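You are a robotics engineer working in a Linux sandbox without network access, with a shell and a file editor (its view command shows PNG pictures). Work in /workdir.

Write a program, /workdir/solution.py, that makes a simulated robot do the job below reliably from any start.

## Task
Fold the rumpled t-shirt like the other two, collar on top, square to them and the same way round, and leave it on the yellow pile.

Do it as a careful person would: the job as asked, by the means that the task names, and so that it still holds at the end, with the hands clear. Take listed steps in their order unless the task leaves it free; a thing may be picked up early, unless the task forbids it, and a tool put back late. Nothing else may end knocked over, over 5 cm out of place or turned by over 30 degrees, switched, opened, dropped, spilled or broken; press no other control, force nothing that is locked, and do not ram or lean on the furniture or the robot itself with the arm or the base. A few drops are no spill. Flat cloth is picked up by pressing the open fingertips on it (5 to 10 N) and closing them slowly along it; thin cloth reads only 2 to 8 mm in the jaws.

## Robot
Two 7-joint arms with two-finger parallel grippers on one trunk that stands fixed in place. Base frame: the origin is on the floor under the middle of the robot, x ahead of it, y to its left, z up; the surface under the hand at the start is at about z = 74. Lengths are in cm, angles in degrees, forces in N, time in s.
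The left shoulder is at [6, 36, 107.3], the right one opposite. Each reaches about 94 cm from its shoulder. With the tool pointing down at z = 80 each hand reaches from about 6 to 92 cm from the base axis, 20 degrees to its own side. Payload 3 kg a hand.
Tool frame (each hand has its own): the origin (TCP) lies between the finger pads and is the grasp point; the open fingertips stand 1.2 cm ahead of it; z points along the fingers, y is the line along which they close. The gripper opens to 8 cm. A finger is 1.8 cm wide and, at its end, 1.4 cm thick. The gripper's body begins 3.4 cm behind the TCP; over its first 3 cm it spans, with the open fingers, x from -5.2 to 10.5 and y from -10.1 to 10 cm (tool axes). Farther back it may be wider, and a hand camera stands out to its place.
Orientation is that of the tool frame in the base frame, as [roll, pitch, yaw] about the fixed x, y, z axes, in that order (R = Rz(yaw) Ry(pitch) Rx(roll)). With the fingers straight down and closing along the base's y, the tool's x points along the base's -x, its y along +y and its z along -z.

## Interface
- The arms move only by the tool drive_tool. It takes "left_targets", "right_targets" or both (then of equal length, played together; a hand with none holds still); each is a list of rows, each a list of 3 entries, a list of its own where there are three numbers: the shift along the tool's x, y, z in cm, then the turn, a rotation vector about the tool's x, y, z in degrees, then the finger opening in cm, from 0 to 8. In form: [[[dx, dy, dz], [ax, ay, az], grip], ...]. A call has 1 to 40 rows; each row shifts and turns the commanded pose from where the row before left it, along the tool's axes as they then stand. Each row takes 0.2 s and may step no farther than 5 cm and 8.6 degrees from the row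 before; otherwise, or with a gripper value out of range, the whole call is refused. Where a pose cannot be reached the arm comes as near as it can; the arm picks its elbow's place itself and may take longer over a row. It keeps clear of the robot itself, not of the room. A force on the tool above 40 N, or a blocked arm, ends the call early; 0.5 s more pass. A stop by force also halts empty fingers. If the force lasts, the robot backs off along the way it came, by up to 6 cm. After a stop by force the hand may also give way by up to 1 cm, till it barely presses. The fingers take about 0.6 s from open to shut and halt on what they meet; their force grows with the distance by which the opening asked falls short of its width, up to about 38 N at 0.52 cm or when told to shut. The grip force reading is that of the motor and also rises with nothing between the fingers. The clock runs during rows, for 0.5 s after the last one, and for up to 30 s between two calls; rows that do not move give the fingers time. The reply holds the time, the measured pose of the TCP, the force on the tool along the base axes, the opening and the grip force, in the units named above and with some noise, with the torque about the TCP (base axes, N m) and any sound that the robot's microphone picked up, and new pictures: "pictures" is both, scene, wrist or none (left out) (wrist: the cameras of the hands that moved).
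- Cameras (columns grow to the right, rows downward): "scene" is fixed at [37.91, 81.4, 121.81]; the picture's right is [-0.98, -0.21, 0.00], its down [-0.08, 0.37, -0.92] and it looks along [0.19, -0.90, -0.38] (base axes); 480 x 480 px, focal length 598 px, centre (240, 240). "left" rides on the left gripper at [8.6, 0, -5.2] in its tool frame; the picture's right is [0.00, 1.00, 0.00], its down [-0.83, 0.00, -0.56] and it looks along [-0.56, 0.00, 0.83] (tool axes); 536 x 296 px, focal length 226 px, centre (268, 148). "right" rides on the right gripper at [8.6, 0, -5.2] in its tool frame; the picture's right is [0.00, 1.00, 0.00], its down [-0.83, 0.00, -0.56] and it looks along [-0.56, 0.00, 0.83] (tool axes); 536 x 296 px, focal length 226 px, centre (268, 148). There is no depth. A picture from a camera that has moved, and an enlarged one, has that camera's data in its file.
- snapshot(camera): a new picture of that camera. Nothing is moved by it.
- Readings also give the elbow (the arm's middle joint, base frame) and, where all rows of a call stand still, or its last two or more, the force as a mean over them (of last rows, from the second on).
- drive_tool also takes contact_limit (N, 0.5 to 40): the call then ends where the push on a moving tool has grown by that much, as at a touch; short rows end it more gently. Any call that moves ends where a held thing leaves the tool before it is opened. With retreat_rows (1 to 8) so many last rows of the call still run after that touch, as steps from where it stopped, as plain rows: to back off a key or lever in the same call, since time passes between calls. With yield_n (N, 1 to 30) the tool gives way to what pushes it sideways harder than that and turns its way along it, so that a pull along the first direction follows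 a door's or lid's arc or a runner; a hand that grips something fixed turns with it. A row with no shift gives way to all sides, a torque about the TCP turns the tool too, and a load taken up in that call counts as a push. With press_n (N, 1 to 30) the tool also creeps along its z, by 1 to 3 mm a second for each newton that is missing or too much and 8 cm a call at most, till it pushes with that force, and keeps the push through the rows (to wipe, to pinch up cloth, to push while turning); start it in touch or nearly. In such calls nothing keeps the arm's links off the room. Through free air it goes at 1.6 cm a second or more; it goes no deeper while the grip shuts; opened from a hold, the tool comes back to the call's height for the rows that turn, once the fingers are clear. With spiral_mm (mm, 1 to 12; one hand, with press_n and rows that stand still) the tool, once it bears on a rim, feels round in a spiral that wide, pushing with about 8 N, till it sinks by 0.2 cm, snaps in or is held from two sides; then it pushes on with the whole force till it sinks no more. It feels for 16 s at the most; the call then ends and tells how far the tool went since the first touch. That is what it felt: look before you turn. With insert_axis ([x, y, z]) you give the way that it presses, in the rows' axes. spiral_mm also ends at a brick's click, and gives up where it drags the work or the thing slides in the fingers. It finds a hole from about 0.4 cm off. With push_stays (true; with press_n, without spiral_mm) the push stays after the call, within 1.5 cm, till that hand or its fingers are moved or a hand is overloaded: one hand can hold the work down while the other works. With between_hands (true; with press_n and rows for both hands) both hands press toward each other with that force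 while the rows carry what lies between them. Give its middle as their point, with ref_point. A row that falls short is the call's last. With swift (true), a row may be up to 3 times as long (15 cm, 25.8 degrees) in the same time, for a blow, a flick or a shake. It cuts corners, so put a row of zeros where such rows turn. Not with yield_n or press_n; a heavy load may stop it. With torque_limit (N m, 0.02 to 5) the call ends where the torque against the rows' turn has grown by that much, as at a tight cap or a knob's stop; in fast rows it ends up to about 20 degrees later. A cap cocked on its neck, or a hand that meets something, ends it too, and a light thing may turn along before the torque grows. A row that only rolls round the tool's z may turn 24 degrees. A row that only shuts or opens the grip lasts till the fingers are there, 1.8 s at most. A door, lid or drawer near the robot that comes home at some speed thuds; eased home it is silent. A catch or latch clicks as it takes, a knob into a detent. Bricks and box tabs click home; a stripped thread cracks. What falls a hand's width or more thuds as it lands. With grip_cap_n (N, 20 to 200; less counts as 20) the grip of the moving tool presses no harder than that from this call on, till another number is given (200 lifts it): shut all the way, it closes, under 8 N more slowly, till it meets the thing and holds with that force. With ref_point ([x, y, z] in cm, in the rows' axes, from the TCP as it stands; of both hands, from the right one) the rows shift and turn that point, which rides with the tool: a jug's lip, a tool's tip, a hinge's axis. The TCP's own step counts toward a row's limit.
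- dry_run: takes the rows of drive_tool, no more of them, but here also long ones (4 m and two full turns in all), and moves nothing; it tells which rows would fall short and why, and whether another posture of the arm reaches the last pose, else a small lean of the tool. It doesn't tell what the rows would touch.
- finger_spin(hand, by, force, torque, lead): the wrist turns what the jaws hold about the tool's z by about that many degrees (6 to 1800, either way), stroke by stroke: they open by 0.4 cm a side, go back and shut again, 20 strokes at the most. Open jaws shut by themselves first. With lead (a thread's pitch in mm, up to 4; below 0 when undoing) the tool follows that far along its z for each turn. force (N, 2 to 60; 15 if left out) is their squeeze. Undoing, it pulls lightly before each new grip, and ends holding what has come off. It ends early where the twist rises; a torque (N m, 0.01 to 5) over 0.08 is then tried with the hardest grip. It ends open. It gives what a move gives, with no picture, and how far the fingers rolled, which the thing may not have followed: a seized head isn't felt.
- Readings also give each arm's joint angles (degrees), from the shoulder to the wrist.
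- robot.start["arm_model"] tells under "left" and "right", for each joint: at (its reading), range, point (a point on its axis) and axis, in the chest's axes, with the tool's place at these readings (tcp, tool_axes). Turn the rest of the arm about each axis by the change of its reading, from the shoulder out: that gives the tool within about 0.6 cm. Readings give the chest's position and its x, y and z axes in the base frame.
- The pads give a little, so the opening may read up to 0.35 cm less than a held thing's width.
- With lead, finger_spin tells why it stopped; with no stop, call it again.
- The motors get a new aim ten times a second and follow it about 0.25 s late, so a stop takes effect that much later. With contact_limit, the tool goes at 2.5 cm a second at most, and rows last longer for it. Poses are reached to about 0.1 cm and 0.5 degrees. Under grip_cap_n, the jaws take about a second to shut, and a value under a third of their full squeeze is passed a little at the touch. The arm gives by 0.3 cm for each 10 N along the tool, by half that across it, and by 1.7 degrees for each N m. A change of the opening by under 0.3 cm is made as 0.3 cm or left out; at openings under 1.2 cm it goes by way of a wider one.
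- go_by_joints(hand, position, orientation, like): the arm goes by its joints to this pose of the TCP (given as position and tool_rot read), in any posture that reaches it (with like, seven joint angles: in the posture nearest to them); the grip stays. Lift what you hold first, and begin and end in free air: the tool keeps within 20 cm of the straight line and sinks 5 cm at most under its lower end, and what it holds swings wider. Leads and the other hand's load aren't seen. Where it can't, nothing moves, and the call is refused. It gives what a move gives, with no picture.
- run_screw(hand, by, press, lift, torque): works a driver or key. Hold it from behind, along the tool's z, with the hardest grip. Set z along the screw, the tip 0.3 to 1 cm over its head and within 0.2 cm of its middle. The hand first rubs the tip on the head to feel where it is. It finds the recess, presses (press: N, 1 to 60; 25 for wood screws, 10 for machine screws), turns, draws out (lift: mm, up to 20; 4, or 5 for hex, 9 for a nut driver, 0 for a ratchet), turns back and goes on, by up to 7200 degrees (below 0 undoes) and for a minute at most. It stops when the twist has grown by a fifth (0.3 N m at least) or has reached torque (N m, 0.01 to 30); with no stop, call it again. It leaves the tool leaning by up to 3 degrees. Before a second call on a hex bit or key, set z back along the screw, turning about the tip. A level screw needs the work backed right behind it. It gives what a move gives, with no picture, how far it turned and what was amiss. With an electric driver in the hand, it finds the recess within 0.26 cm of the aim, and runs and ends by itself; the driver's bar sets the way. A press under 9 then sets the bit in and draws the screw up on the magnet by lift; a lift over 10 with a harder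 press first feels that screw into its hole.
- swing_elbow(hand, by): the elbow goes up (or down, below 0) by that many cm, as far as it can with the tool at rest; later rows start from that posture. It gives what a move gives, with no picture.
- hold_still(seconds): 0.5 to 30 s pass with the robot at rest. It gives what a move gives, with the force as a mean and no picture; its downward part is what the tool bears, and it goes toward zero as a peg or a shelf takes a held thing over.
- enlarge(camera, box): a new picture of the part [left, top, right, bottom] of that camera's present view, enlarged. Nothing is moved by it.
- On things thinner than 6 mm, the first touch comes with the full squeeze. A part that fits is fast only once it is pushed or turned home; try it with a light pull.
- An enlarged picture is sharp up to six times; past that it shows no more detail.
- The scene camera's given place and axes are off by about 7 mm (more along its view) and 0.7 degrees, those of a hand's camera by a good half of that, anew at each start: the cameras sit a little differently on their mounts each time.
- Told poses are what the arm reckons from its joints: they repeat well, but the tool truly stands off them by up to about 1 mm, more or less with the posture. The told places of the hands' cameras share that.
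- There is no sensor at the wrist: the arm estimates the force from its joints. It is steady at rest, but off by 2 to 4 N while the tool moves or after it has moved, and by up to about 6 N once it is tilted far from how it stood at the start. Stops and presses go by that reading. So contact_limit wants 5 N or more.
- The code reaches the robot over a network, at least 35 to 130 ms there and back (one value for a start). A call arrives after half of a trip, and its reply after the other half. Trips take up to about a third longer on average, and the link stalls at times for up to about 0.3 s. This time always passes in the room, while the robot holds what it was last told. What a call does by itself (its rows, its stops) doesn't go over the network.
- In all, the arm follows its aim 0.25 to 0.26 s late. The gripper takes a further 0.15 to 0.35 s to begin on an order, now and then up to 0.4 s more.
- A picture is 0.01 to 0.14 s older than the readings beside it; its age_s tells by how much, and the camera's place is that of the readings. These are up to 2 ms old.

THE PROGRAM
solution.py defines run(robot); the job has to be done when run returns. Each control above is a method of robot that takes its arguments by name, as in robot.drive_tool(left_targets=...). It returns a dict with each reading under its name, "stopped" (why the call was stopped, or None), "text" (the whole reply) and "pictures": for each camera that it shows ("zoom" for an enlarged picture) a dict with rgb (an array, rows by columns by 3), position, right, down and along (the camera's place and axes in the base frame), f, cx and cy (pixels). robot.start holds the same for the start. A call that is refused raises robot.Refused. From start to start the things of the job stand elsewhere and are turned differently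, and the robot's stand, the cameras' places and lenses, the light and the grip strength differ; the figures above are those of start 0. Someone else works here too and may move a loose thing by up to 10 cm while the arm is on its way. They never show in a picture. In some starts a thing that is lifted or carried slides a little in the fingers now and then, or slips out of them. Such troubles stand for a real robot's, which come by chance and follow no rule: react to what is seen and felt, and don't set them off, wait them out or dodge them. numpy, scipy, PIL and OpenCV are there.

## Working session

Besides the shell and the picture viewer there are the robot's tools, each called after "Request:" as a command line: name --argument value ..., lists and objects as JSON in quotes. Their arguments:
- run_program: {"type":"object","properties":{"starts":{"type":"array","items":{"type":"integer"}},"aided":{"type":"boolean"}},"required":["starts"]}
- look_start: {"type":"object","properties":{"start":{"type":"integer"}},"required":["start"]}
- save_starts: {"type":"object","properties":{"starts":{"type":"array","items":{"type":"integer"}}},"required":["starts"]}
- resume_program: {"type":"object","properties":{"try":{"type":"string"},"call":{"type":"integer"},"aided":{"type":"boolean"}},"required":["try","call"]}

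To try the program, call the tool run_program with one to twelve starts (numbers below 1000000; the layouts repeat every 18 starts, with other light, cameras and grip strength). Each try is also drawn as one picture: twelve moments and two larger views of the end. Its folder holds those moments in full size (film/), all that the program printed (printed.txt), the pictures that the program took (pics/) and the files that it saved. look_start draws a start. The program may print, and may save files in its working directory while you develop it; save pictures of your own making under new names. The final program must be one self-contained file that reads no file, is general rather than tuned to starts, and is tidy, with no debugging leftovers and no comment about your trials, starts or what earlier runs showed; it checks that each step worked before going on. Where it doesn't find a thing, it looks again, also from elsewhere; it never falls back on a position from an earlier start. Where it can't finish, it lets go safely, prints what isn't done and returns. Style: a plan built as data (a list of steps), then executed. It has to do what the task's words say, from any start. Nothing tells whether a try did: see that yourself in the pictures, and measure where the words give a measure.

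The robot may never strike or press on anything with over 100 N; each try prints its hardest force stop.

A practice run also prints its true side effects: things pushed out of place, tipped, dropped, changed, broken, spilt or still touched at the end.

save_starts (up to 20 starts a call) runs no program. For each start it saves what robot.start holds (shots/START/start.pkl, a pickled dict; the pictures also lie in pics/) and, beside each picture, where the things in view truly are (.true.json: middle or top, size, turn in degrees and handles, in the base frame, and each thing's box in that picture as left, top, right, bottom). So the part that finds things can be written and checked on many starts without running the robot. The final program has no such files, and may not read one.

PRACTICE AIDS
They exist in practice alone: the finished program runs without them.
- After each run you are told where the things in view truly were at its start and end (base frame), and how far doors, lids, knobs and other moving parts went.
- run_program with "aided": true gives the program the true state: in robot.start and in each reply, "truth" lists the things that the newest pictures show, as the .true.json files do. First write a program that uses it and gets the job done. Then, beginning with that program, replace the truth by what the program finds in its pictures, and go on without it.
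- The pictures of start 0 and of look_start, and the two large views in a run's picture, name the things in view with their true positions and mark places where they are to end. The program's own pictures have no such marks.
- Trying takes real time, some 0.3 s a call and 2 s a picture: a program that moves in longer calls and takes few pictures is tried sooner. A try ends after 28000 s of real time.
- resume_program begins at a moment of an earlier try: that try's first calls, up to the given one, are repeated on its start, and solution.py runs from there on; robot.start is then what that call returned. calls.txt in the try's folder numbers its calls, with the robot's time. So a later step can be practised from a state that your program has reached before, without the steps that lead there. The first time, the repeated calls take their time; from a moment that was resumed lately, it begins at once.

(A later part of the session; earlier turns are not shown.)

Request:
run_program --starts '[226,227,228,229,230,231,232,233,234,235,236,237]' --aided false

```text
start 226: the program ran to its end; ended at 774 s after 435 calls; force stops 0; side effects: none; picture: runs/049_start226/film.png
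truly, at the start (base frame, cm): yellow pile top [58.1, -43.1, 78.0], turned -87.0 degrees; yellow t-shirt middle [67.7, 16.2, 76.2], its own corners (two of the hem, then the upper outer ends) [[73.3, 16.5, 74.3], [67.1, 15.9, 74.2], [67.0, 23.2, 74.1], [67.4, 3.9, 74.2]], the middle of its top edge [62.1, 14.7, 74.2], 22% lying open; yellow pile middle [57.6, -43.6, 77.1], turned -86.0 degrees; folded yellow t-shirt middle [58.9, -43.0, 75.0], turned -89.0 degrees
truly, at the end (base frame, cm): yellow pile top [57.6, -42.7, 78.0], turned -89.0 degrees; yellow t-shirt middle [56.5, -43.6, 79.7], its own corners (two of the hem, then the upper outer ends) [[63.1, -39.3, 78.4], [63.7, -48.2, 78.3], [60.2, -42.5, 80.8], [60.0, -39.6, 79.4]], the middle of its top edge [68.2, -45.1, 78.4], 29% lying open; yellow pile middle [57.1, -43.1, 77.1], turned -88.0 degrees; folded yellow t-shirt middle [58.1, -43.5, 75.0], turned -90.0 degrees
Could not spread the shirt: a move did not arrive: stopped in row 5 (right hand): the held thing left the tool; the commanded pose is now the measured one.
Could not lay it flat, face down: the shirt offers no good hold.
Could not check the size: the sides are not folded straight.
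The shirt lies folded on the pile.

start 227: the program ran to its end; ended at 1539 s after 884 calls; force stops 0; side effects: none; picture: runs/049_start227/film.png
truly, at the start (base frame, cm): yellow pile top [67.1, -28.3, 78.0], turned -70.0 degrees; yellow t-shirt middle [81.7, 33.7, 76.2], its own corners (two of the hem, then the upper outer ends) [[86.7, 36.1, 74.3], [81.3, 33.1, 74.2], [78.3, 39.8, 74.1], [86.3, 22.2, 74.1]], the middle of its top edge [77.2, 30.0, 74.2], 22% lying open; yellow pile middle [66.8, -28.9, 77.1], turned -68.0 degrees; folded yellow t-shirt middle [67.6, -28.1, 75.0], turned -71.0 degrees
truly, at the end (base frame, cm): yellow pile top [67.1, -28.3, 78.0], turned -70.0 degrees; yellow t-shirt middle [72.4, 6.8, 74.8], its own corners (two of the hem, then the upper outer ends) [[77.4, 32.8, 74.6], [59.8, 12.2, 75.1], [76.8, -12.8, 75.2], [54.4, 15.0, 74.5]], the middle of its top edge [67.5, -8.1, 74.2], 50% lying open; yellow pile middle [66.8, -28.9, 77.1], turned -68.0 degrees; folded yellow t-shirt middle [67.6, -28.1, 75.0], turned -71.0 degrees
Could not check the width: the sides are not folded straight.
Could not lay it flat, face down: the shirt does not lie flat.
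Could not lay it flat, face down: the shirt does not lie flat.
Could not lay it flat, face down: the shirt offers no good hold.
Could not spread the shirt: the right hand does not hold the shirt.
Could not spread the shirt: the left hand does not hold the shirt.
Could not lay it flat, face down: the shirt does not lie flat.
Could not lay it flat, face down: the shirt offers no good hold.
Could not lay it flat, face down: the shirt offers no good hold.
Could not lay it flat, face down: the shirt offers no good hold.
Not done: lay it flat, face down; fold one side in; check that fold; fold the other side in; check the width; fold it in half; check the size; have the pile within reach; lay the shirt on the pile; check how it lies; have the pile in its place.

start 228: the program ran to its end; ended at 249 s after 143 calls; force stops 0; side effects: none; picture: runs/049_start228/film.png
truly, at the start (base frame, cm): yellow pile top [51.6, -31.2, 78.0], turned -84.0 degrees; yellow t-shirt middle [71.5, 33.3, 76.2], its own corners (two of the hem, then the upper outer ends) [[76.1, 36.4, 74.3], [71.1, 32.7, 74.2], [67.3, 39.0, 74.1], [77.5, 22.6, 74.2]], the middle of its top edge [67.4, 29.2, 74.2], 22% lying open; yellow pile middle [51.1, -31.8, 77.1], turned -83.0 degrees; folded yellow t-shirt middle [52.3, -30.8, 75.0], turned -86.0 degrees
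truly, at the end (base frame, cm): yellow pile top [51.6, -31.2, 78.0], turned -84.0 degrees; yellow t-shirt middle [49.2, -31.6, 79.7], its own corners (two of the hem, then the upper outer ends) [[56.7, -25.8, 78.3], [56.8, -36.4, 78.8], [55.2, -30.9, 80.7], [54.9, -30.8, 79.8]], the middle of its top edge [62.1, -31.1, 78.5], 29% lying open; yellow pile middle [51.1, -31.8, 77.1], turned -83.0 degrees; folded yellow t-shirt middle [52.3, -30.8, 75.0], turned -86.0 degrees
The shirt lies folded on the pile.

start 229: the program ran to its end; ended at 458 s after 266 calls; force stops 0; side effects: none; picture: runs/049_start229/film.png
truly, at the start (base frame, cm): yellow pile top [55.9, -35.1, 78.0], turned -87.0 degrees; yellow t-shirt middle [73.8, 32.0, 76.2], its own corners (two of the hem, then the upper outer ends) [[78.5, 35.0, 74.3], [73.4, 31.4, 74.2], [69.7, 37.7, 74.1], [79.7, 21.2, 74.2]], the middle of its top edge [69.7, 27.9, 74.2], 22% lying open; yellow pile middle [55.4, -35.6, 77.1], turned -86.0 degrees; folded yellow t-shirt middle [56.7, -34.9, 75.0], turned -88.0 degrees
truly, at the end (base frame, cm): yellow pile top [56.0, -35.3, 78.0], turned -87.0 degrees; yellow t-shirt middle [54.3, -36.0, 79.8], its own corners (two of the hem, then the upper outer ends) [[61.2, -32.1, 79.3], [60.8, -43.1, 78.3], [58.6, -34.9, 81.1], [58.9, -34.7, 79.3]], the middle of its top edge [66.7, -35.1, 78.3], 29% lying open; yellow pile middle [55.5, -35.8, 77.1], turned -85.0 degrees; folded yellow t-shirt middle [56.7, -35.1, 75.0], turned -88.0 degrees
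Could not fold one side in: the left hand does not hold the shirt.
Could not fold one side in: the left hand does not hold the shirt.
Could not fold one side in: the left hand does not hold the shirt.
The shirt lies folded on the pile.

start 230: the program ran to its end; ended at 1105 s after 660 calls; force stops 1, the hardest at 40 N; side effects: none; picture: runs/049_start230/film.png
truly, at the start (base frame, cm): yellow pile top [48.3, -18.0, 78.0], turned -70.0 degrees; yellow t-shirt middle [64.1, 38.1, 76.2], its own corners (two of the hem, then the upper outer ends) [[68.9, 40.9, 74.3], [63.8, 37.5, 74.2], [60.2, 43.9, 74.1], [69.6, 27.1, 74.1]], the middle of its top edge [59.9, 34.2, 74.2], 22% lying open; yellow pile middle [48.0, -18.6, 77.1], turned -69.0 degrees; folded yellow t-shirt middle [48.8, -17.8, 75.0], turned -72.0 degrees
truly, at the end (base frame, cm): yellow pile top [48.3, -18.0, 78.0], turned -70.0 degrees; yellow t-shirt middle [46.6, -19.0, 80.0], its own corners (two of the hem, then the upper outer ends) [[50.5, -12.2, 78.3], [48.7, -22.4, 78.6], [52.0, -22.0, 78.4], [49.5, -18.4, 79.7]], the middle of its top edge [58.6, -12.9, 77.5], 30% lying open; yellow pile middle [48.0, -18.6, 77.1], turned -69.0 degrees; folded yellow t-shirt middle [48.8, -17.8, 75.0], turned -72.0 degrees
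Could not lay it flat, face down: the shirt offers no good hold.
Could not lay it flat, face down: the shirt offers no good hold.
Could not spread the shirt: a move did not arrive: out of reach.
Could not spread the shirt: a move did not arrive: out of reach.
Could not lay it flat, face down: a move did not arrive: stopped in row 5 (right hand): the arm was blocked; the commanded pose is now the measured one.
Could not lay it flat, face down: the shirt offers no good hold.
Could not lay it flat, face down: the shirt offers no good hold.
Could not lay it flat, face down: the shirt does not lie flat.
The shirt lies folded on the pile.

start 231: the program ran to its end; ended at 284 s after 164 calls; force stops 0; side effects: none; picture: runs/049_start231/film.png
truly, at the start (base frame, cm): yellow pile top [66.1, -33.2, 78.0], turned -99.0 degrees; yellow t-shirt middle [81.4, 20.5, 76.2], its own corners (two of the hem, then the upper outer ends) [[86.7, 22.1, 74.3], [80.9, 20.0, 74.2], [78.9, 27.1, 74.1], [84.2, 8.5, 74.1]], the middle of its top edge [76.3, 17.6, 74.2], 22% lying open; yellow pile middle [65.5, -33.6, 77.1], turned -98.0 degrees; folded yellow t-shirt middle [66.5, -34.0, 75.0], turned -100.0 degrees
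truly, at the end (base frame, cm): yellow pile top [65.5, -33.0, 78.0], turned -100.0 degrees; yellow t-shirt middle [63.9, -33.2, 79.8], its own corners (two of the hem, then the upper outer ends) [[71.9, -32.2, 78.9], [69.6, -40.1, 78.8], [69.0, -33.9, 81.5], [69.1, -31.9, 81.3]], the middle of its top edge [75.5, -34.2, 78.3], 28% lying open; yellow pile middle [64.9, -33.4, 77.1], turned -99.0 degrees; folded yellow t-shirt middle [65.7, -34.6, 75.0], turned -101.0 degrees
The shirt lies folded on the pile.

start 232: the program ran to its end; ended at 358 s after 217 calls; force stops 0; side effects: none; picture: runs/049_start232/film.png
truly, at the start (base frame, cm): yellow pile top [48.8, -39.9, 78.0], turned -68.0 degrees; yellow t-shirt middle [64.3, 25.8, 76.2], its own corners (two of the hem, then the upper outer ends) [[69.8, 26.7, 74.3], [63.7, 25.3, 74.2], [62.8, 32.6, 74.1], [65.5, 13.5, 74.2]], the middle of its top edge [58.9, 23.6, 74.2], 22% lying open; yellow pile middle [48.5, -40.6, 77.1], turned -67.0 degrees; folded yellow t-shirt middle [49.2, -39.8, 75.0], turned -70.0 degrees
truly, at the end (base frame, cm): yellow pile top [48.8, -39.9, 78.0], turned -68.0 degrees; yellow t-shirt middle [47.0, -40.9, 79.8], its own corners (two of the hem, then the upper outer ends) [[53.0, -34.1, 78.3], [56.7, -44.5, 78.3], [48.3, -37.1, 80.5], [51.0, -41.7, 79.5]], the middle of its top edge [58.3, -36.4, 78.3], 28% lying open; yellow pile middle [48.5, -40.6, 77.1], turned -67.0 degrees; folded yellow t-shirt middle [49.2, -39.8, 75.0], turned -70.0 degrees
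Could not lay it flat, face down: the shirt offers no good hold.
The shirt lies folded on the pile.

start 233: the program ran to its end; ended at 309 s after 181 calls; force stops 0; side effects: none; picture: runs/049_start233/film.png
truly, at the start (base frame, cm): yellow pile top [67.6, -30.8, 78.0], turned -88.0 degrees; yellow t-shirt middle [76.8, 22.6, 76.2], its own corners (two of the hem, then the upper outer ends) [[82.1, 24.4, 74.3], [76.4, 22.1, 74.2], [74.3, 29.2, 74.1], [79.9, 10.7, 74.2]], the middle of its top edge [71.9, 19.7, 74.2], 22% lying open; yellow pile middle [67.1, -31.2, 77.1], turned -86.0 degrees; folded yellow t-shirt middle [68.4, -30.6, 75.0], turned -89.0 degrees
truly, at the end (base frame, cm): yellow pile top [66.9, -30.2, 78.0], turned -89.0 degrees; yellow t-shirt middle [64.8, -30.7, 79.8], its own corners (two of the hem, then the upper outer ends) [[71.3, -26.1, 78.6], [69.7, -37.9, 79.2], [70.9, -32.0, 79.9], [70.5, -30.2, 80.6]], the middle of its top edge [78.1, -30.2, 78.3], 31% lying open; yellow pile middle [66.4, -30.7, 77.1], turned -88.0 degrees; folded yellow t-shirt middle [67.6, -30.9, 75.0], turned -89.0 degrees
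The shirt lies folded on the pile.

start 234: the program ran to its end; ended at 257 s after 155 calls; force stops 0; side effects: none; picture: runs/049_start234/film.png
truly, at the start (base frame, cm): yellow pile top [52.2, -29.5, 78.0], turned -122.0 degrees; yellow t-shirt middle [70.3, 33.3, 76.2], its own corners (two of the hem, then the upper outer ends) [[75.0, 36.3, 74.3], [70.0, 32.7, 74.2], [66.2, 39.0, 74.1], [76.2, 22.5, 74.2]], the middle of its top edge [66.2, 29.2, 74.2], 22% lying open; yellow pile middle [51.5, -29.6, 77.1], turned -121.0 degrees; folded yellow t-shirt middle [52.3, -29.3, 75.0], turned -123.0 degrees
truly, at the end (base frame, cm): yellow pile top [52.2, -29.5, 78.0], turned -122.0 degrees; yellow t-shirt middle [50.7, -28.1, 79.8], its own corners (two of the hem, then the upper outer ends) [[57.6, -26.2, 78.3], [55.2, -35.5, 78.9], [56.2, -27.9, 80.0], [52.9, -25.9, 80.0]], the middle of its top edge [61.0, -36.0, 78.3], 31% lying open; yellow pile middle [51.5, -29.6, 77.1], turned -121.0 degrees; folded yellow t-shirt middle [52.3, -29.3, 75.0], turned -123.0 degrees
Could not fold the other side in: the right hand does not hold the shirt.
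The shirt lies folded on the pile.

start 235: the program ran to its end; ended at 294 s after 169 calls; force stops 0; side effects: none; picture: runs/049_start235/film.png
truly, at the start (base frame, cm): yellow pile top [55.3, -21.4, 78.0], turned -63.0 degrees; yellow t-shirt middle [68.4, 38.3, 76.2], its own corners (two of the hem, then the upper outer ends) [[72.7, 41.8, 74.3], [68.1, 37.6, 74.2], [63.6, 43.5, 74.1], [75.5, 28.2, 74.2]], the middle of its top edge [64.8, 33.7, 74.2], 22% lying open; yellow pile middle [55.1, -22.0, 77.1], turned -61.0 degrees; folded yellow t-shirt middle [55.7, -21.6, 75.0], turned -64.0 degrees
truly, at the end (base frame, cm): yellow pile top [55.3, -21.4, 78.0], turned -63.0 degrees; yellow t-shirt middle [54.5, -23.3, 80.0], its own corners (two of the hem, then the upper outer ends) [[58.8, -17.4, 78.3], [61.6, -22.9, 78.3], [61.4, -26.7, 79.4], [56.8, -23.4, 79.9]], the middle of its top edge [66.0, -16.3, 77.7], 30% lying open; yellow pile middle [55.1, -22.0, 77.1], turned -61.0 degrees; folded yellow t-shirt middle [55.7, -21.6, 75.0], turned -64.0 degrees
The shirt lies folded on the pile.

start 236: the program ran to its end; ended at 282 s after 169 calls; force stops 0; side effects: none; picture: runs/049_start236/film.png
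truly, at the start (base frame, cm): yellow pile top [64.2, -37.7, 78.0], turned -59.0 degrees; yellow t-shirt middle [70.8, 23.4, 76.2], its own corners (two of the hem, then the upper outer ends) [[75.8, 25.9, 74.3], [70.4, 22.9, 74.2], [67.3, 29.5, 74.1], [75.6, 12.1, 74.2]], the middle of its top edge [66.3, 19.8, 74.2], 22% lying open; yellow pile middle [64.0, -38.3, 77.1], turned -57.0 degrees; folded yellow t-shirt middle [64.5, -37.8, 75.0], turned -60.0 degrees
truly, at the end (base frame, cm): yellow pile top [64.2, -37.7, 78.0], turned -59.0 degrees; yellow t-shirt middle [63.1, -39.1, 79.9], its own corners (two of the hem, then the upper outer ends) [[68.2, -34.0, 78.5], [73.6, -39.2, 78.5], [63.7, -34.3, 80.9], [66.1, -35.6, 80.7]], the middle of its top edge [72.7, -33.7, 78.3], 27% lying open; yellow pile middle [64.0, -38.3, 77.1], turned -57.0 degrees; folded yellow t-shirt middle [64.5, -37.8, 75.0], turned -60.0 degrees
The shirt lies folded on the pile.

start 237: the program ran to its end; ended at 313 s after 176 calls; force stops 0; side effects: none; picture: runs/049_start237/film.png
truly, at the start (base frame, cm): yellow pile top [57.1, -65.8, 78.0], turned -65.0 degrees; yellow t-shirt middle [67.7, -5.4, 76.2], its own corners (two of the hem, then the upper outer ends) [[72.1, -2.0, 74.3], [67.4, -6.1, 74.2], [63.2, -0.1, 74.1], [74.5, -15.7, 74.1]], the middle of its top edge [64.0, -9.8, 74.2], 22% lying open; yellow pile middle [56.9, -66.5, 77.1], turned -63.0 degrees; folded yellow t-shirt middle [57.5, -66.0, 75.0], turned -66.0 degrees
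truly, at the end (base frame, cm): yellow pile top [56.9, -65.8, 78.0], turned -67.0 degrees; yellow t-shirt middle [55.4, -67.5, 79.7], its own corners (two of the hem, then the upper outer ends) [[58.3, -58.7, 78.3], [62.6, -69.3, 78.5], [65.1, -71.5, 78.4], [60.1, -66.6, 78.6]], the middle of its top edge [66.8, -60.5, 78.2], 29% lying open; yellow pile middle [56.6, -66.5, 77.1], turned -65.0 degrees; folded yellow t-shirt middle [57.5, -66.7, 75.0], turned -67.0 degrees
The shirt lies folded on the pile.
```

```bash
cd /workdir && md5sum solution.py old/final_3.py && ls dev/truth && cat dev/truth/044.py | head -5 && cat > dev/truth/049.py <<'EOF'
T={
226:((57.1,-43.1,-88),(56.5,-43.6,79.7),[[63.1,-39.3,78.4],[63.7,-48.2,78.3],[60.2,-42.5,80.8],[60.0,-39.6,79.4]],(68.2,-45.1,78.4)),
228:((51.1,-31.8,-83),(49.2,-31.6,79.7),[[56.7,-25.8,78.3],[56.8,-36.4,78.8],[55.2,-30.9,80.7],[54.9,-30.8,79.8]],(62.1,-31.1,78.5)),
229:((55.5,-35.8,-85),(54.3,-36.0,79.8),[[61.2,-32.1,79.3],[60.8,-43.1,78.3],[58.6,-34.9,81.1],[58.9,-34.7,79.3]],(66.7,-35.1,78.3)),
230:((48.0,-18.6,-69),(46.6,-19.0,80.0),[[50.5,-12.2,78.3],[48.7,-22.4,78.6],[52.0,-22.0,78.4],[49.5,-18.4,79.7]],(58.6,-12.9,77.5)),
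231:((64.9,-33.4,-99),(63.9,-33.2,79.8),[[71.9,-32.2,78.9],[69.6,-40.1,78.8],[69.0,-33.9,81.5],[69.1,-31.9,81.3]],(75.5,-34.2,78.3)),
232:((48.5,-40.6,-67),(47.0,-40.9,79.8),[[53.0,-34.1,78.3],[56.7,-44.5,78.3],[48.3,-37.1,80.5],[51.0,-41.7,79.5]],(58.3,-36.4,78.3)),
233:((66.4,-30.7,-88),(64.8,-30.7,79.8),[[71.3,-26.1,78.6],[69.7,-37.9,79.2],[70.9,-32.0,79.9],[70.5,-30.2,80.6]],(78.1,-30.2,78.3)),
234:((51.5,-29.6,-121),(50.7,-28.1,79.8),[[57.6,-26.2,78.3],[55.2,-35.5,78.9],[56.2,-27.9,80.0],[52.9,-25.9,80.0]],(61.0,-36.0,78.3)),
235:((55.1,-22.0,-61),(54.5,-23.3,80.0),[[58.8,-17.4,78.3],[61.6,-22.9,78.3],[61.4,-26.7,79.4],[56.8,-23.4,79.9]],(66.0,-16.3,77.7)),
236:((64.0,-38.3,-57),(63.1,-39.1,79.9),[[68.2,-34.0,78.5],[73.6,-39.2,78.5],[63.7,-34.3,80.9],[66.1,-35.6,80.7]],(72.7,-33.7,78.3)),
237:((56.6,-66.5,-65),(55.4,-67.5,79.7),[[58.3,-58.7,78.3],[62.6,-69.3,78.5],[65.1,-71.5,78.4],[60.1,-66.6,78.6]],(66.8,-60.5,78.2)),
}
EOF
cat dev/judge.py; python3 dev/judge.py 049
```

```text
e781daa07a89bbea7374fdf316954f10  solution.py
e781daa07a89bbea7374fdf316954f10  old/final_3.py
043.py
044.py
T={
212:((48.0,-18.6,-69),(46.7,-19.1,80.0),[[51.1,-14.3,78.3],[56.1,-21.5,78.3],[48.5,-18.7,79.9],[47.2,-15.0,80.2]],(58.7,-15.6,78.3)),
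213:((65.6,-33.3,-97),(63.5,-32.7,80.0),[[73.2,-28.0,78.3],[70.6,-38.8,78.3],[64.8,-33.6,79.9],[69.2,-33.0,79.9]],(75.3,-34.6,78.3)),
214:((48.5,-40.6,-67),(47.7,-40.7,79.9),[[51.9,-34.9,78.6],[58.0,-41.3,78.7],[49.2,-35.9,81.2],[52.7,-35.6,80.2]],(58.9,-36.5,78.3)),
215:((67.0,-30.6,-88),(64.9,-30.1,79.7),[[71.2,-23.1,78.6],[69.4,-36.4,78.8],[69.5,-34.1,78.2],[70.7,-31.7,79.4]],(78.8,-28.6,78.1)),
# judge.py RUN : end states of an unaided batch against the true pile frame
import os
os.environ['SRC']='/workdir/solution.py'
exec(open('/workdir/dev/load.py').read()); run=sys.argv[1]; exec(open(f'/workdir/dev/truth/{run}.py').read())
ims=[];side=[]
for s,(pl,mid,own,neck) in T.items():
    F=Frame(pl[:2],pl[2]+90); r=f'{run}_start{s}'
    print(s,'middle',F.local(mid[:2]),'z',mid[2],'neck',F.local(neck[:2]),neck[2],'hem',F.local(np.array(own)[:2,:2]).round(1).tolist(),'cuffs',F.local(np.array(own)[2:,:2]).round(1).tolist())
    fs=pics(r)
    for f in fs[-2:]:
        G=Grid((-17,-15),(17,15),.1); rgb,seen=V(f).rectify(F.world(G.xy),79.8); im=np.clip(rgb,0,255).astype(np.uint8)
        for grow,c in ((0,(0,0,255)),(5,(255,0,0))):
            q=G.index(corners(vec(22.9,18.9)+grow))[:,::-1].astype(np.int32); cv2.polylines(im,[q],True,c,1)
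        ims.append(label(up(im),f's{s} '+os.path.basename(f)))
    im=np.array(Image.open(f'/workdir/runs/{r}/film.png').convert('RGB')); side.append(im[600:,120:520])
tile(ims,6); tile([label(np.ascontiguousarray(i),s) for i,s in zip(side,T)],4,'/workdir/view/n.png')
226 middle [-0.6 -0.5] z 79.7 neck [11.  -2.4] 78.4 hem [[6.1, 3.6], [6.4, -5.3]] cuffs [[3.1, 0.5], [3.0, 3.4]]
228 middle [-1.9  0.4] z 79.7 neck [11.  -0.6] 78.5 hem [[6.3, 5.3], [5.1, -5.3]] cuffs [[4.2, 0.4], [3.9, 0.5]]
229 middle [-1.2 -0.1] z 79.8 neck [11.2 -0.3] 78.3 hem [[6.0, 3.2], [4.6, -7.7]] cuffs [[3.2, 0.6], [3.5, 0.8]]
230 middle [-1.5  0.1] z 80.0 neck [11.9  1.5] 77.5 hem [[4.6, 5.1], [-0.7, -3.8]] cuffs [[2.5, -4.6], [1.5, -0.4]]
231 middle [-1.  0.] z 79.8 neck [10.6  0.9] 78.3 hem [[6.7, 2.3], [5.7, -5.9]] cuffs [[4.1, 0.1], [3.9, 2.1]]
232 middle [-1.5  0.3] z 79.8 neck [10.7  0. ] 78.3 hem [[6.7, 4.2], [6.0, -6.8]] cuffs [[1.2, 3.3], [1.9, -2.0]]
233 middle [-1.6  0.1] z 79.8 neck [11.7  0.1] 78.3 hem [[5.1, 4.4], [3.0, -7.3]] cuffs [[4.5, -1.5], [4.1, 0.4]]
234 middle [-1.5  0.9] z 79.8 neck [11.4 -0.6] 78.3 hem [[3.5, 6.1], [6.2, -3.2]] cuffs [[3.2, 3.9], [-0.7, 3.9]]
235 middle [-1.2 -0.8] z 80.0 neck [12.3 -0.3] 77.7 hem [[5.5, 2.2], [5.2, -3.9]] cuffs [[3.2, -7.2], [0.8, -2.0]]
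236 middle [-1.2 -0.2] z 79.9 neck [ 9.8 -0.9] 78.3 hem [[5.9, 1.3], [7.6, -6.0]] cuffs [[1.9, 3.5], [3.2, 1.1]]
237 middle [-1.5 -0.4] z 79.7 neck [11.8  1.1] 78.2 hem [[4.8, 6.4], [4.3, -5.1]] cuffs [[5.6, -8.1], [3.1, -1.6]]
```

View /workdir/view/m.png

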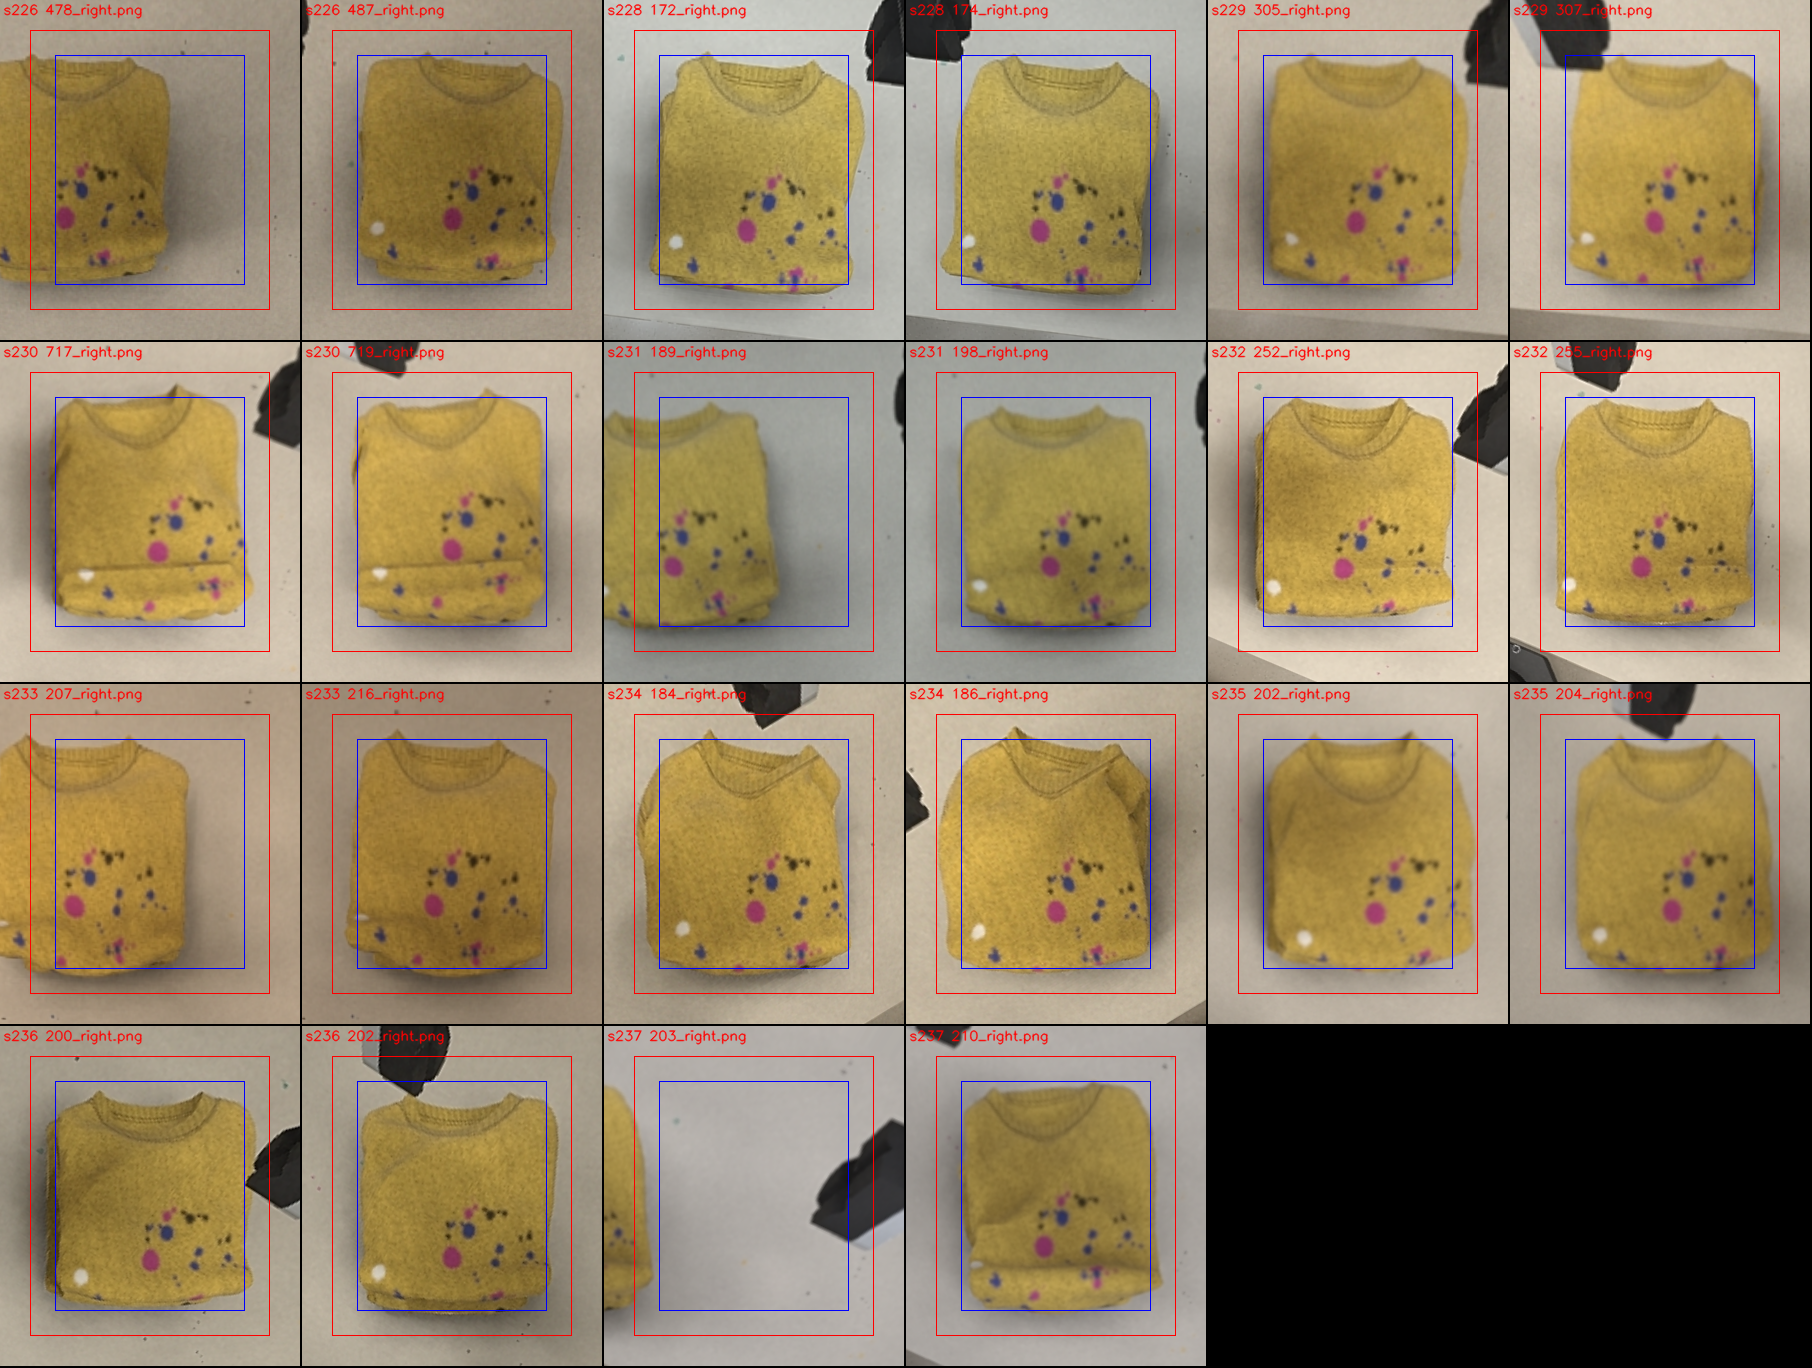

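View /workdir/view/n.png

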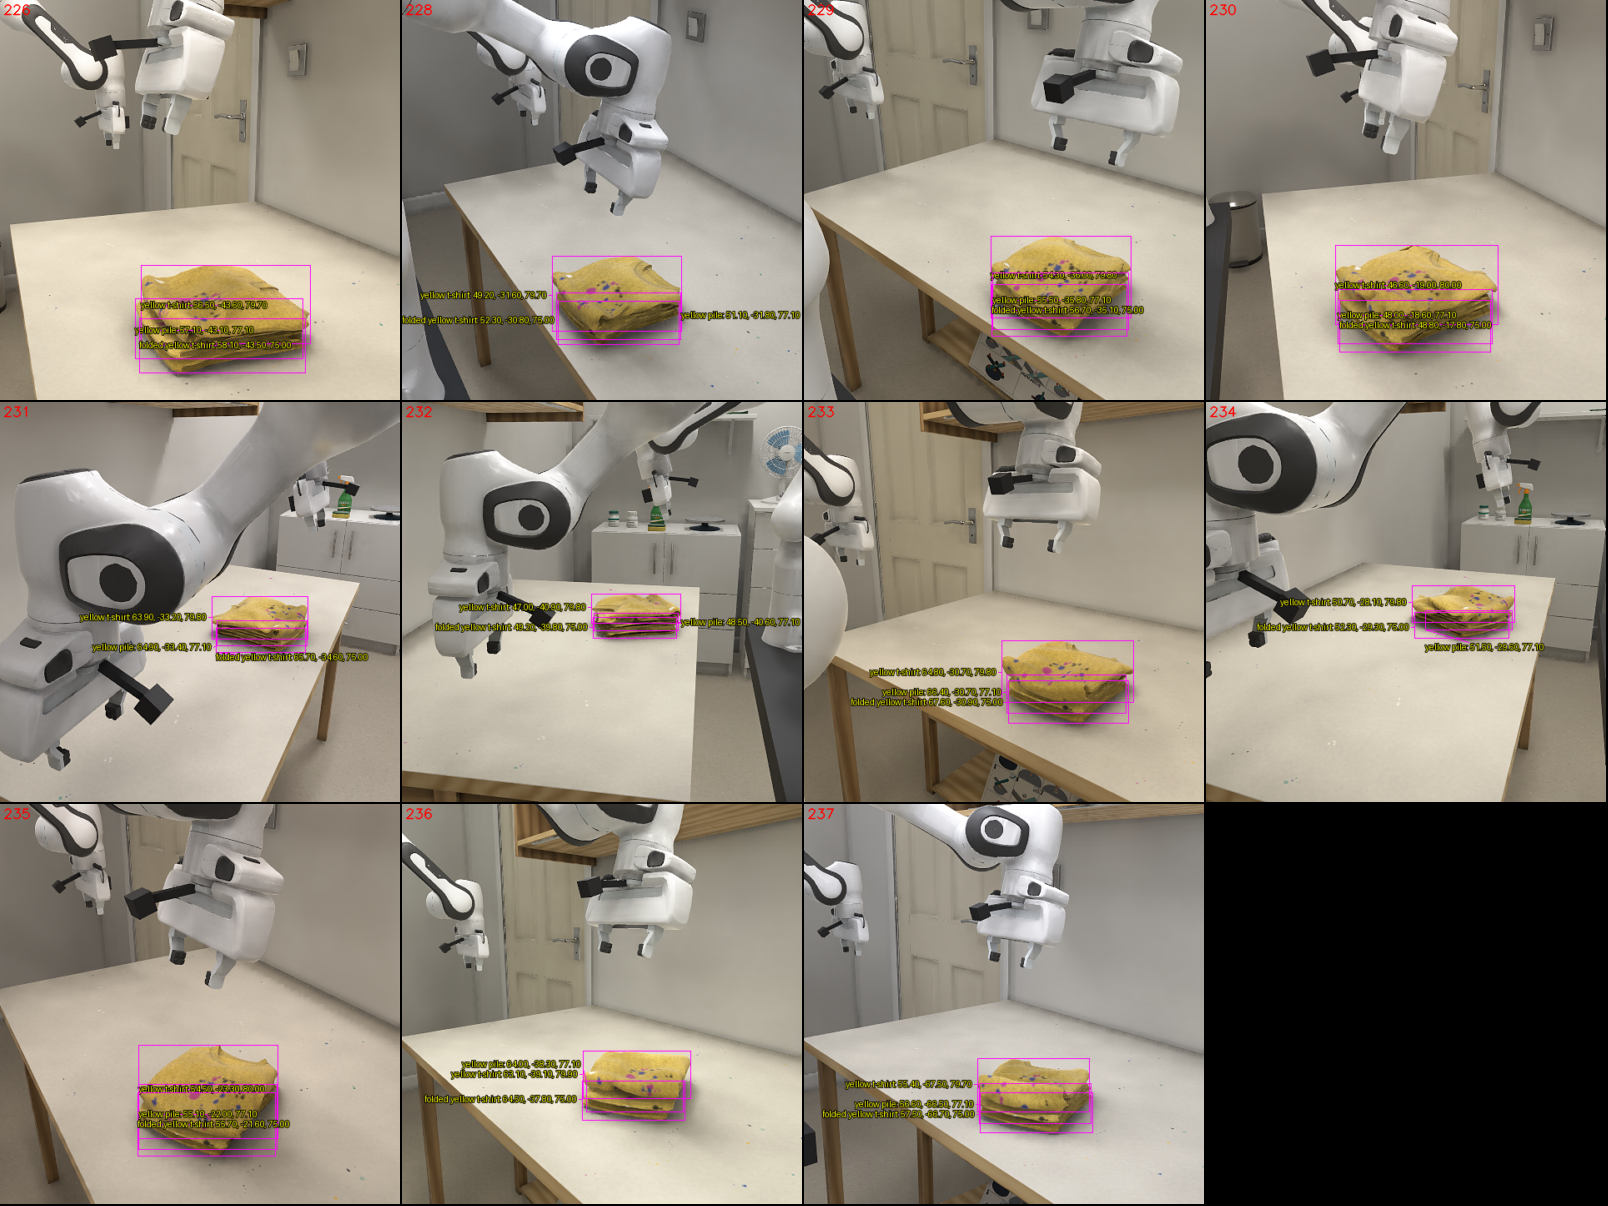

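```bash
cd /workdir && cat dev/sides.py; echo ----; cat dev/rej.py; echo ----; python3 dev/sides.py 049; python3 dev/rej.py 049; echo; cat runs/049_start227/printed.txt | head -80; ls runs/049_start227/film
```

```text
# sides.py RUN : enlarged last scene frame of every start
import sys,glob,os,numpy as np,cv2
from PIL import Image
os.environ['SRC']='/workdir/solution.py'
exec(open('/workdir/dev/load.py').read()); ims=[]
for d in sorted(glob.glob(f'/workdir/runs/{sys.argv[1]}_*')):
    im=np.array(Image.open(sorted(glob.glob(d+'/film/11_*.png'))[0]).convert('RGB'))
    y=yellowness(im.astype(np.float32)); m=ndimage.binary_opening((y>np.median(y)+.5)&(im[...,0]<1.35*im[...,1].astype(float)),iterations=3); lab,n=ndimage.label(m); k=1+np.argmax(np.bincount(lab.ravel())[1:])
    r,c=np.nonzero(lab==k); h=int((c.max()-c.min())*.6); r0,c0=(r.max()+r.min())//2,(c.max()+c.min())//2
    crop=im[max(0,r0-int(h*.75)):r0+int(h*.75),max(0,c0-h):c0+h]
    ims.append(label(cv2.resize(crop,(440,330),interpolation=cv2.INTER_CUBIC),d[-3:]))
tile(ims,4)
----
# rej.py RUN [starts]: for every stacking of an unaided run: flat shirt, strip, packet, bare pile, two inspection views; with the figures of inspect
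import os
os.environ['SRC']='/workdir/solution.py'
exec(open('/workdir/dev/load.py').read()); run=sys.argv[1]; ims=[]
def pilepts(view,z,c):
    G=Grid(c-26,c+26,.15); rgb,seen=view.rectify(G.xy,TABLE+z); b=G.blobs(cloth_mask(rgb,seen),150)
    return min([G.xy[k] for k in b],key=lambda q:norm(q.mean(0)-c))
for d in sorted(glob.glob(f'/workdir/runs/{run}_*')):
    r=os.path.basename(d); s=r.split('start')[1]
    if sys.argv[2:] and s not in sys.argv[2:]: continue
    calls=[l.split() for l in open(d+'/calls.txt')]; fs=pics(r); k=0; marks=[]
    for i,c in enumerate(calls):
        if c[3]=='snapshot': k+=1
        if c[3]=='hold_still' and calls[i+1][3]!='snapshot': marks.append((k,c[1]))
    assert k==len(fs),(k,len(fs))
    for k,t in marks:
        bare=V(fs[k-3]); c0=bare.origin[:2]+vec(4,0)
        pts=pilepts(bare,3.0,c0); frame,size=rectangle(pts); collar=find_collar([bare],frame,3.2)
        views=[V(f) for f in fs[k:k+2]]; txt=''
        for side,view in zip((1,-1),views):
            u,v=(frame.local(pilepts(view,PILE_TOP+2,frame.origin))*(1,side)).T
            fl=np.array([v[np.abs(u-a)<.5].max(initial=0) for a in np.arange(-10,11)])-size[1]/2
            txt+=' | max %.1f med %.1f stick %.1f rear %.1f'%(fl.max(),np.median(fl),fl.max()-np.median(fl),-u[v>0].min()-size[0]/2)
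        col=find_collar(views,frame,PILE_TOP+2.5)
        print(s,t,size,txt,'collar',None if col is None else col-collar,'top',top_height(views,frame))
        for view,z in zip([bare]+views,(3.2,6.2,6.2)):
            G=Grid((-16,-14),(16,14),.12); im=np.clip(view.rectify(frame.world(G.xy),TABLE+z)[0],0,255).astype(np.uint8)
            dots(im,G,densely(corners(size),.7),(0,0,255)); 
            if z>4: ims.append(label(up(im),f'{s} {t}s'))
tile(ims,6)
----
226 742.5 [22.2 18.5]  | max 0.0 med -0.2 stick 0.2 rear 0.3 | max 1.7 med 0.7 stick 0.9 rear 0.5 collar [ 1.4 -2. ] top 7.0

Could not check the width: the sides are not folded straight.
Could not lay it flat, face down: the shirt does not lie flat.
Could not lay it flat, face down: the shirt does not lie flat.
Could not lay it flat, face down: the shirt offers no good hold.
Could not spread the shirt: the right hand does not hold the shirt.
Could not spread the shirt: the left hand does not hold the shirt.
Could not lay it flat, face down: the shirt does not lie flat.
Could not lay it flat, face down: the shirt offers no good hold.
Could not lay it flat, face down: the shirt offers no good hold.
Could not lay it flat, face down: the shirt offers no good hold.
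Not done: lay it flat, face down; fold one side in; check that fold; fold the other side in; check the width; fold it in half; check the size; have the pile within reach; lay the shirt on the pile; check how it lies; have the pile in its place.
00_0s.png
01_47s.png
02_97s.png
03_157s.png
04_249s.png
05_389s.png
06_536s.png
07_695s.png
08_857s.png
09_1058s.png
10_1303s.png
11_1539s.pngTraceback (most recent call last):
  File "/workdir/dev/rej.py", line 18, in <module>
    pts=pilepts(bare,3.0,c0); frame,size=rectangle(pts); collar=find_collar([bare],frame,3.2)
  File "/workdir/dev/rej.py", line 7, in pilepts
    return min([G.xy[k] for k in b],key=lambda q:norm(q.mean(0)-c))
ValueError: min() iterable argument is empty
```

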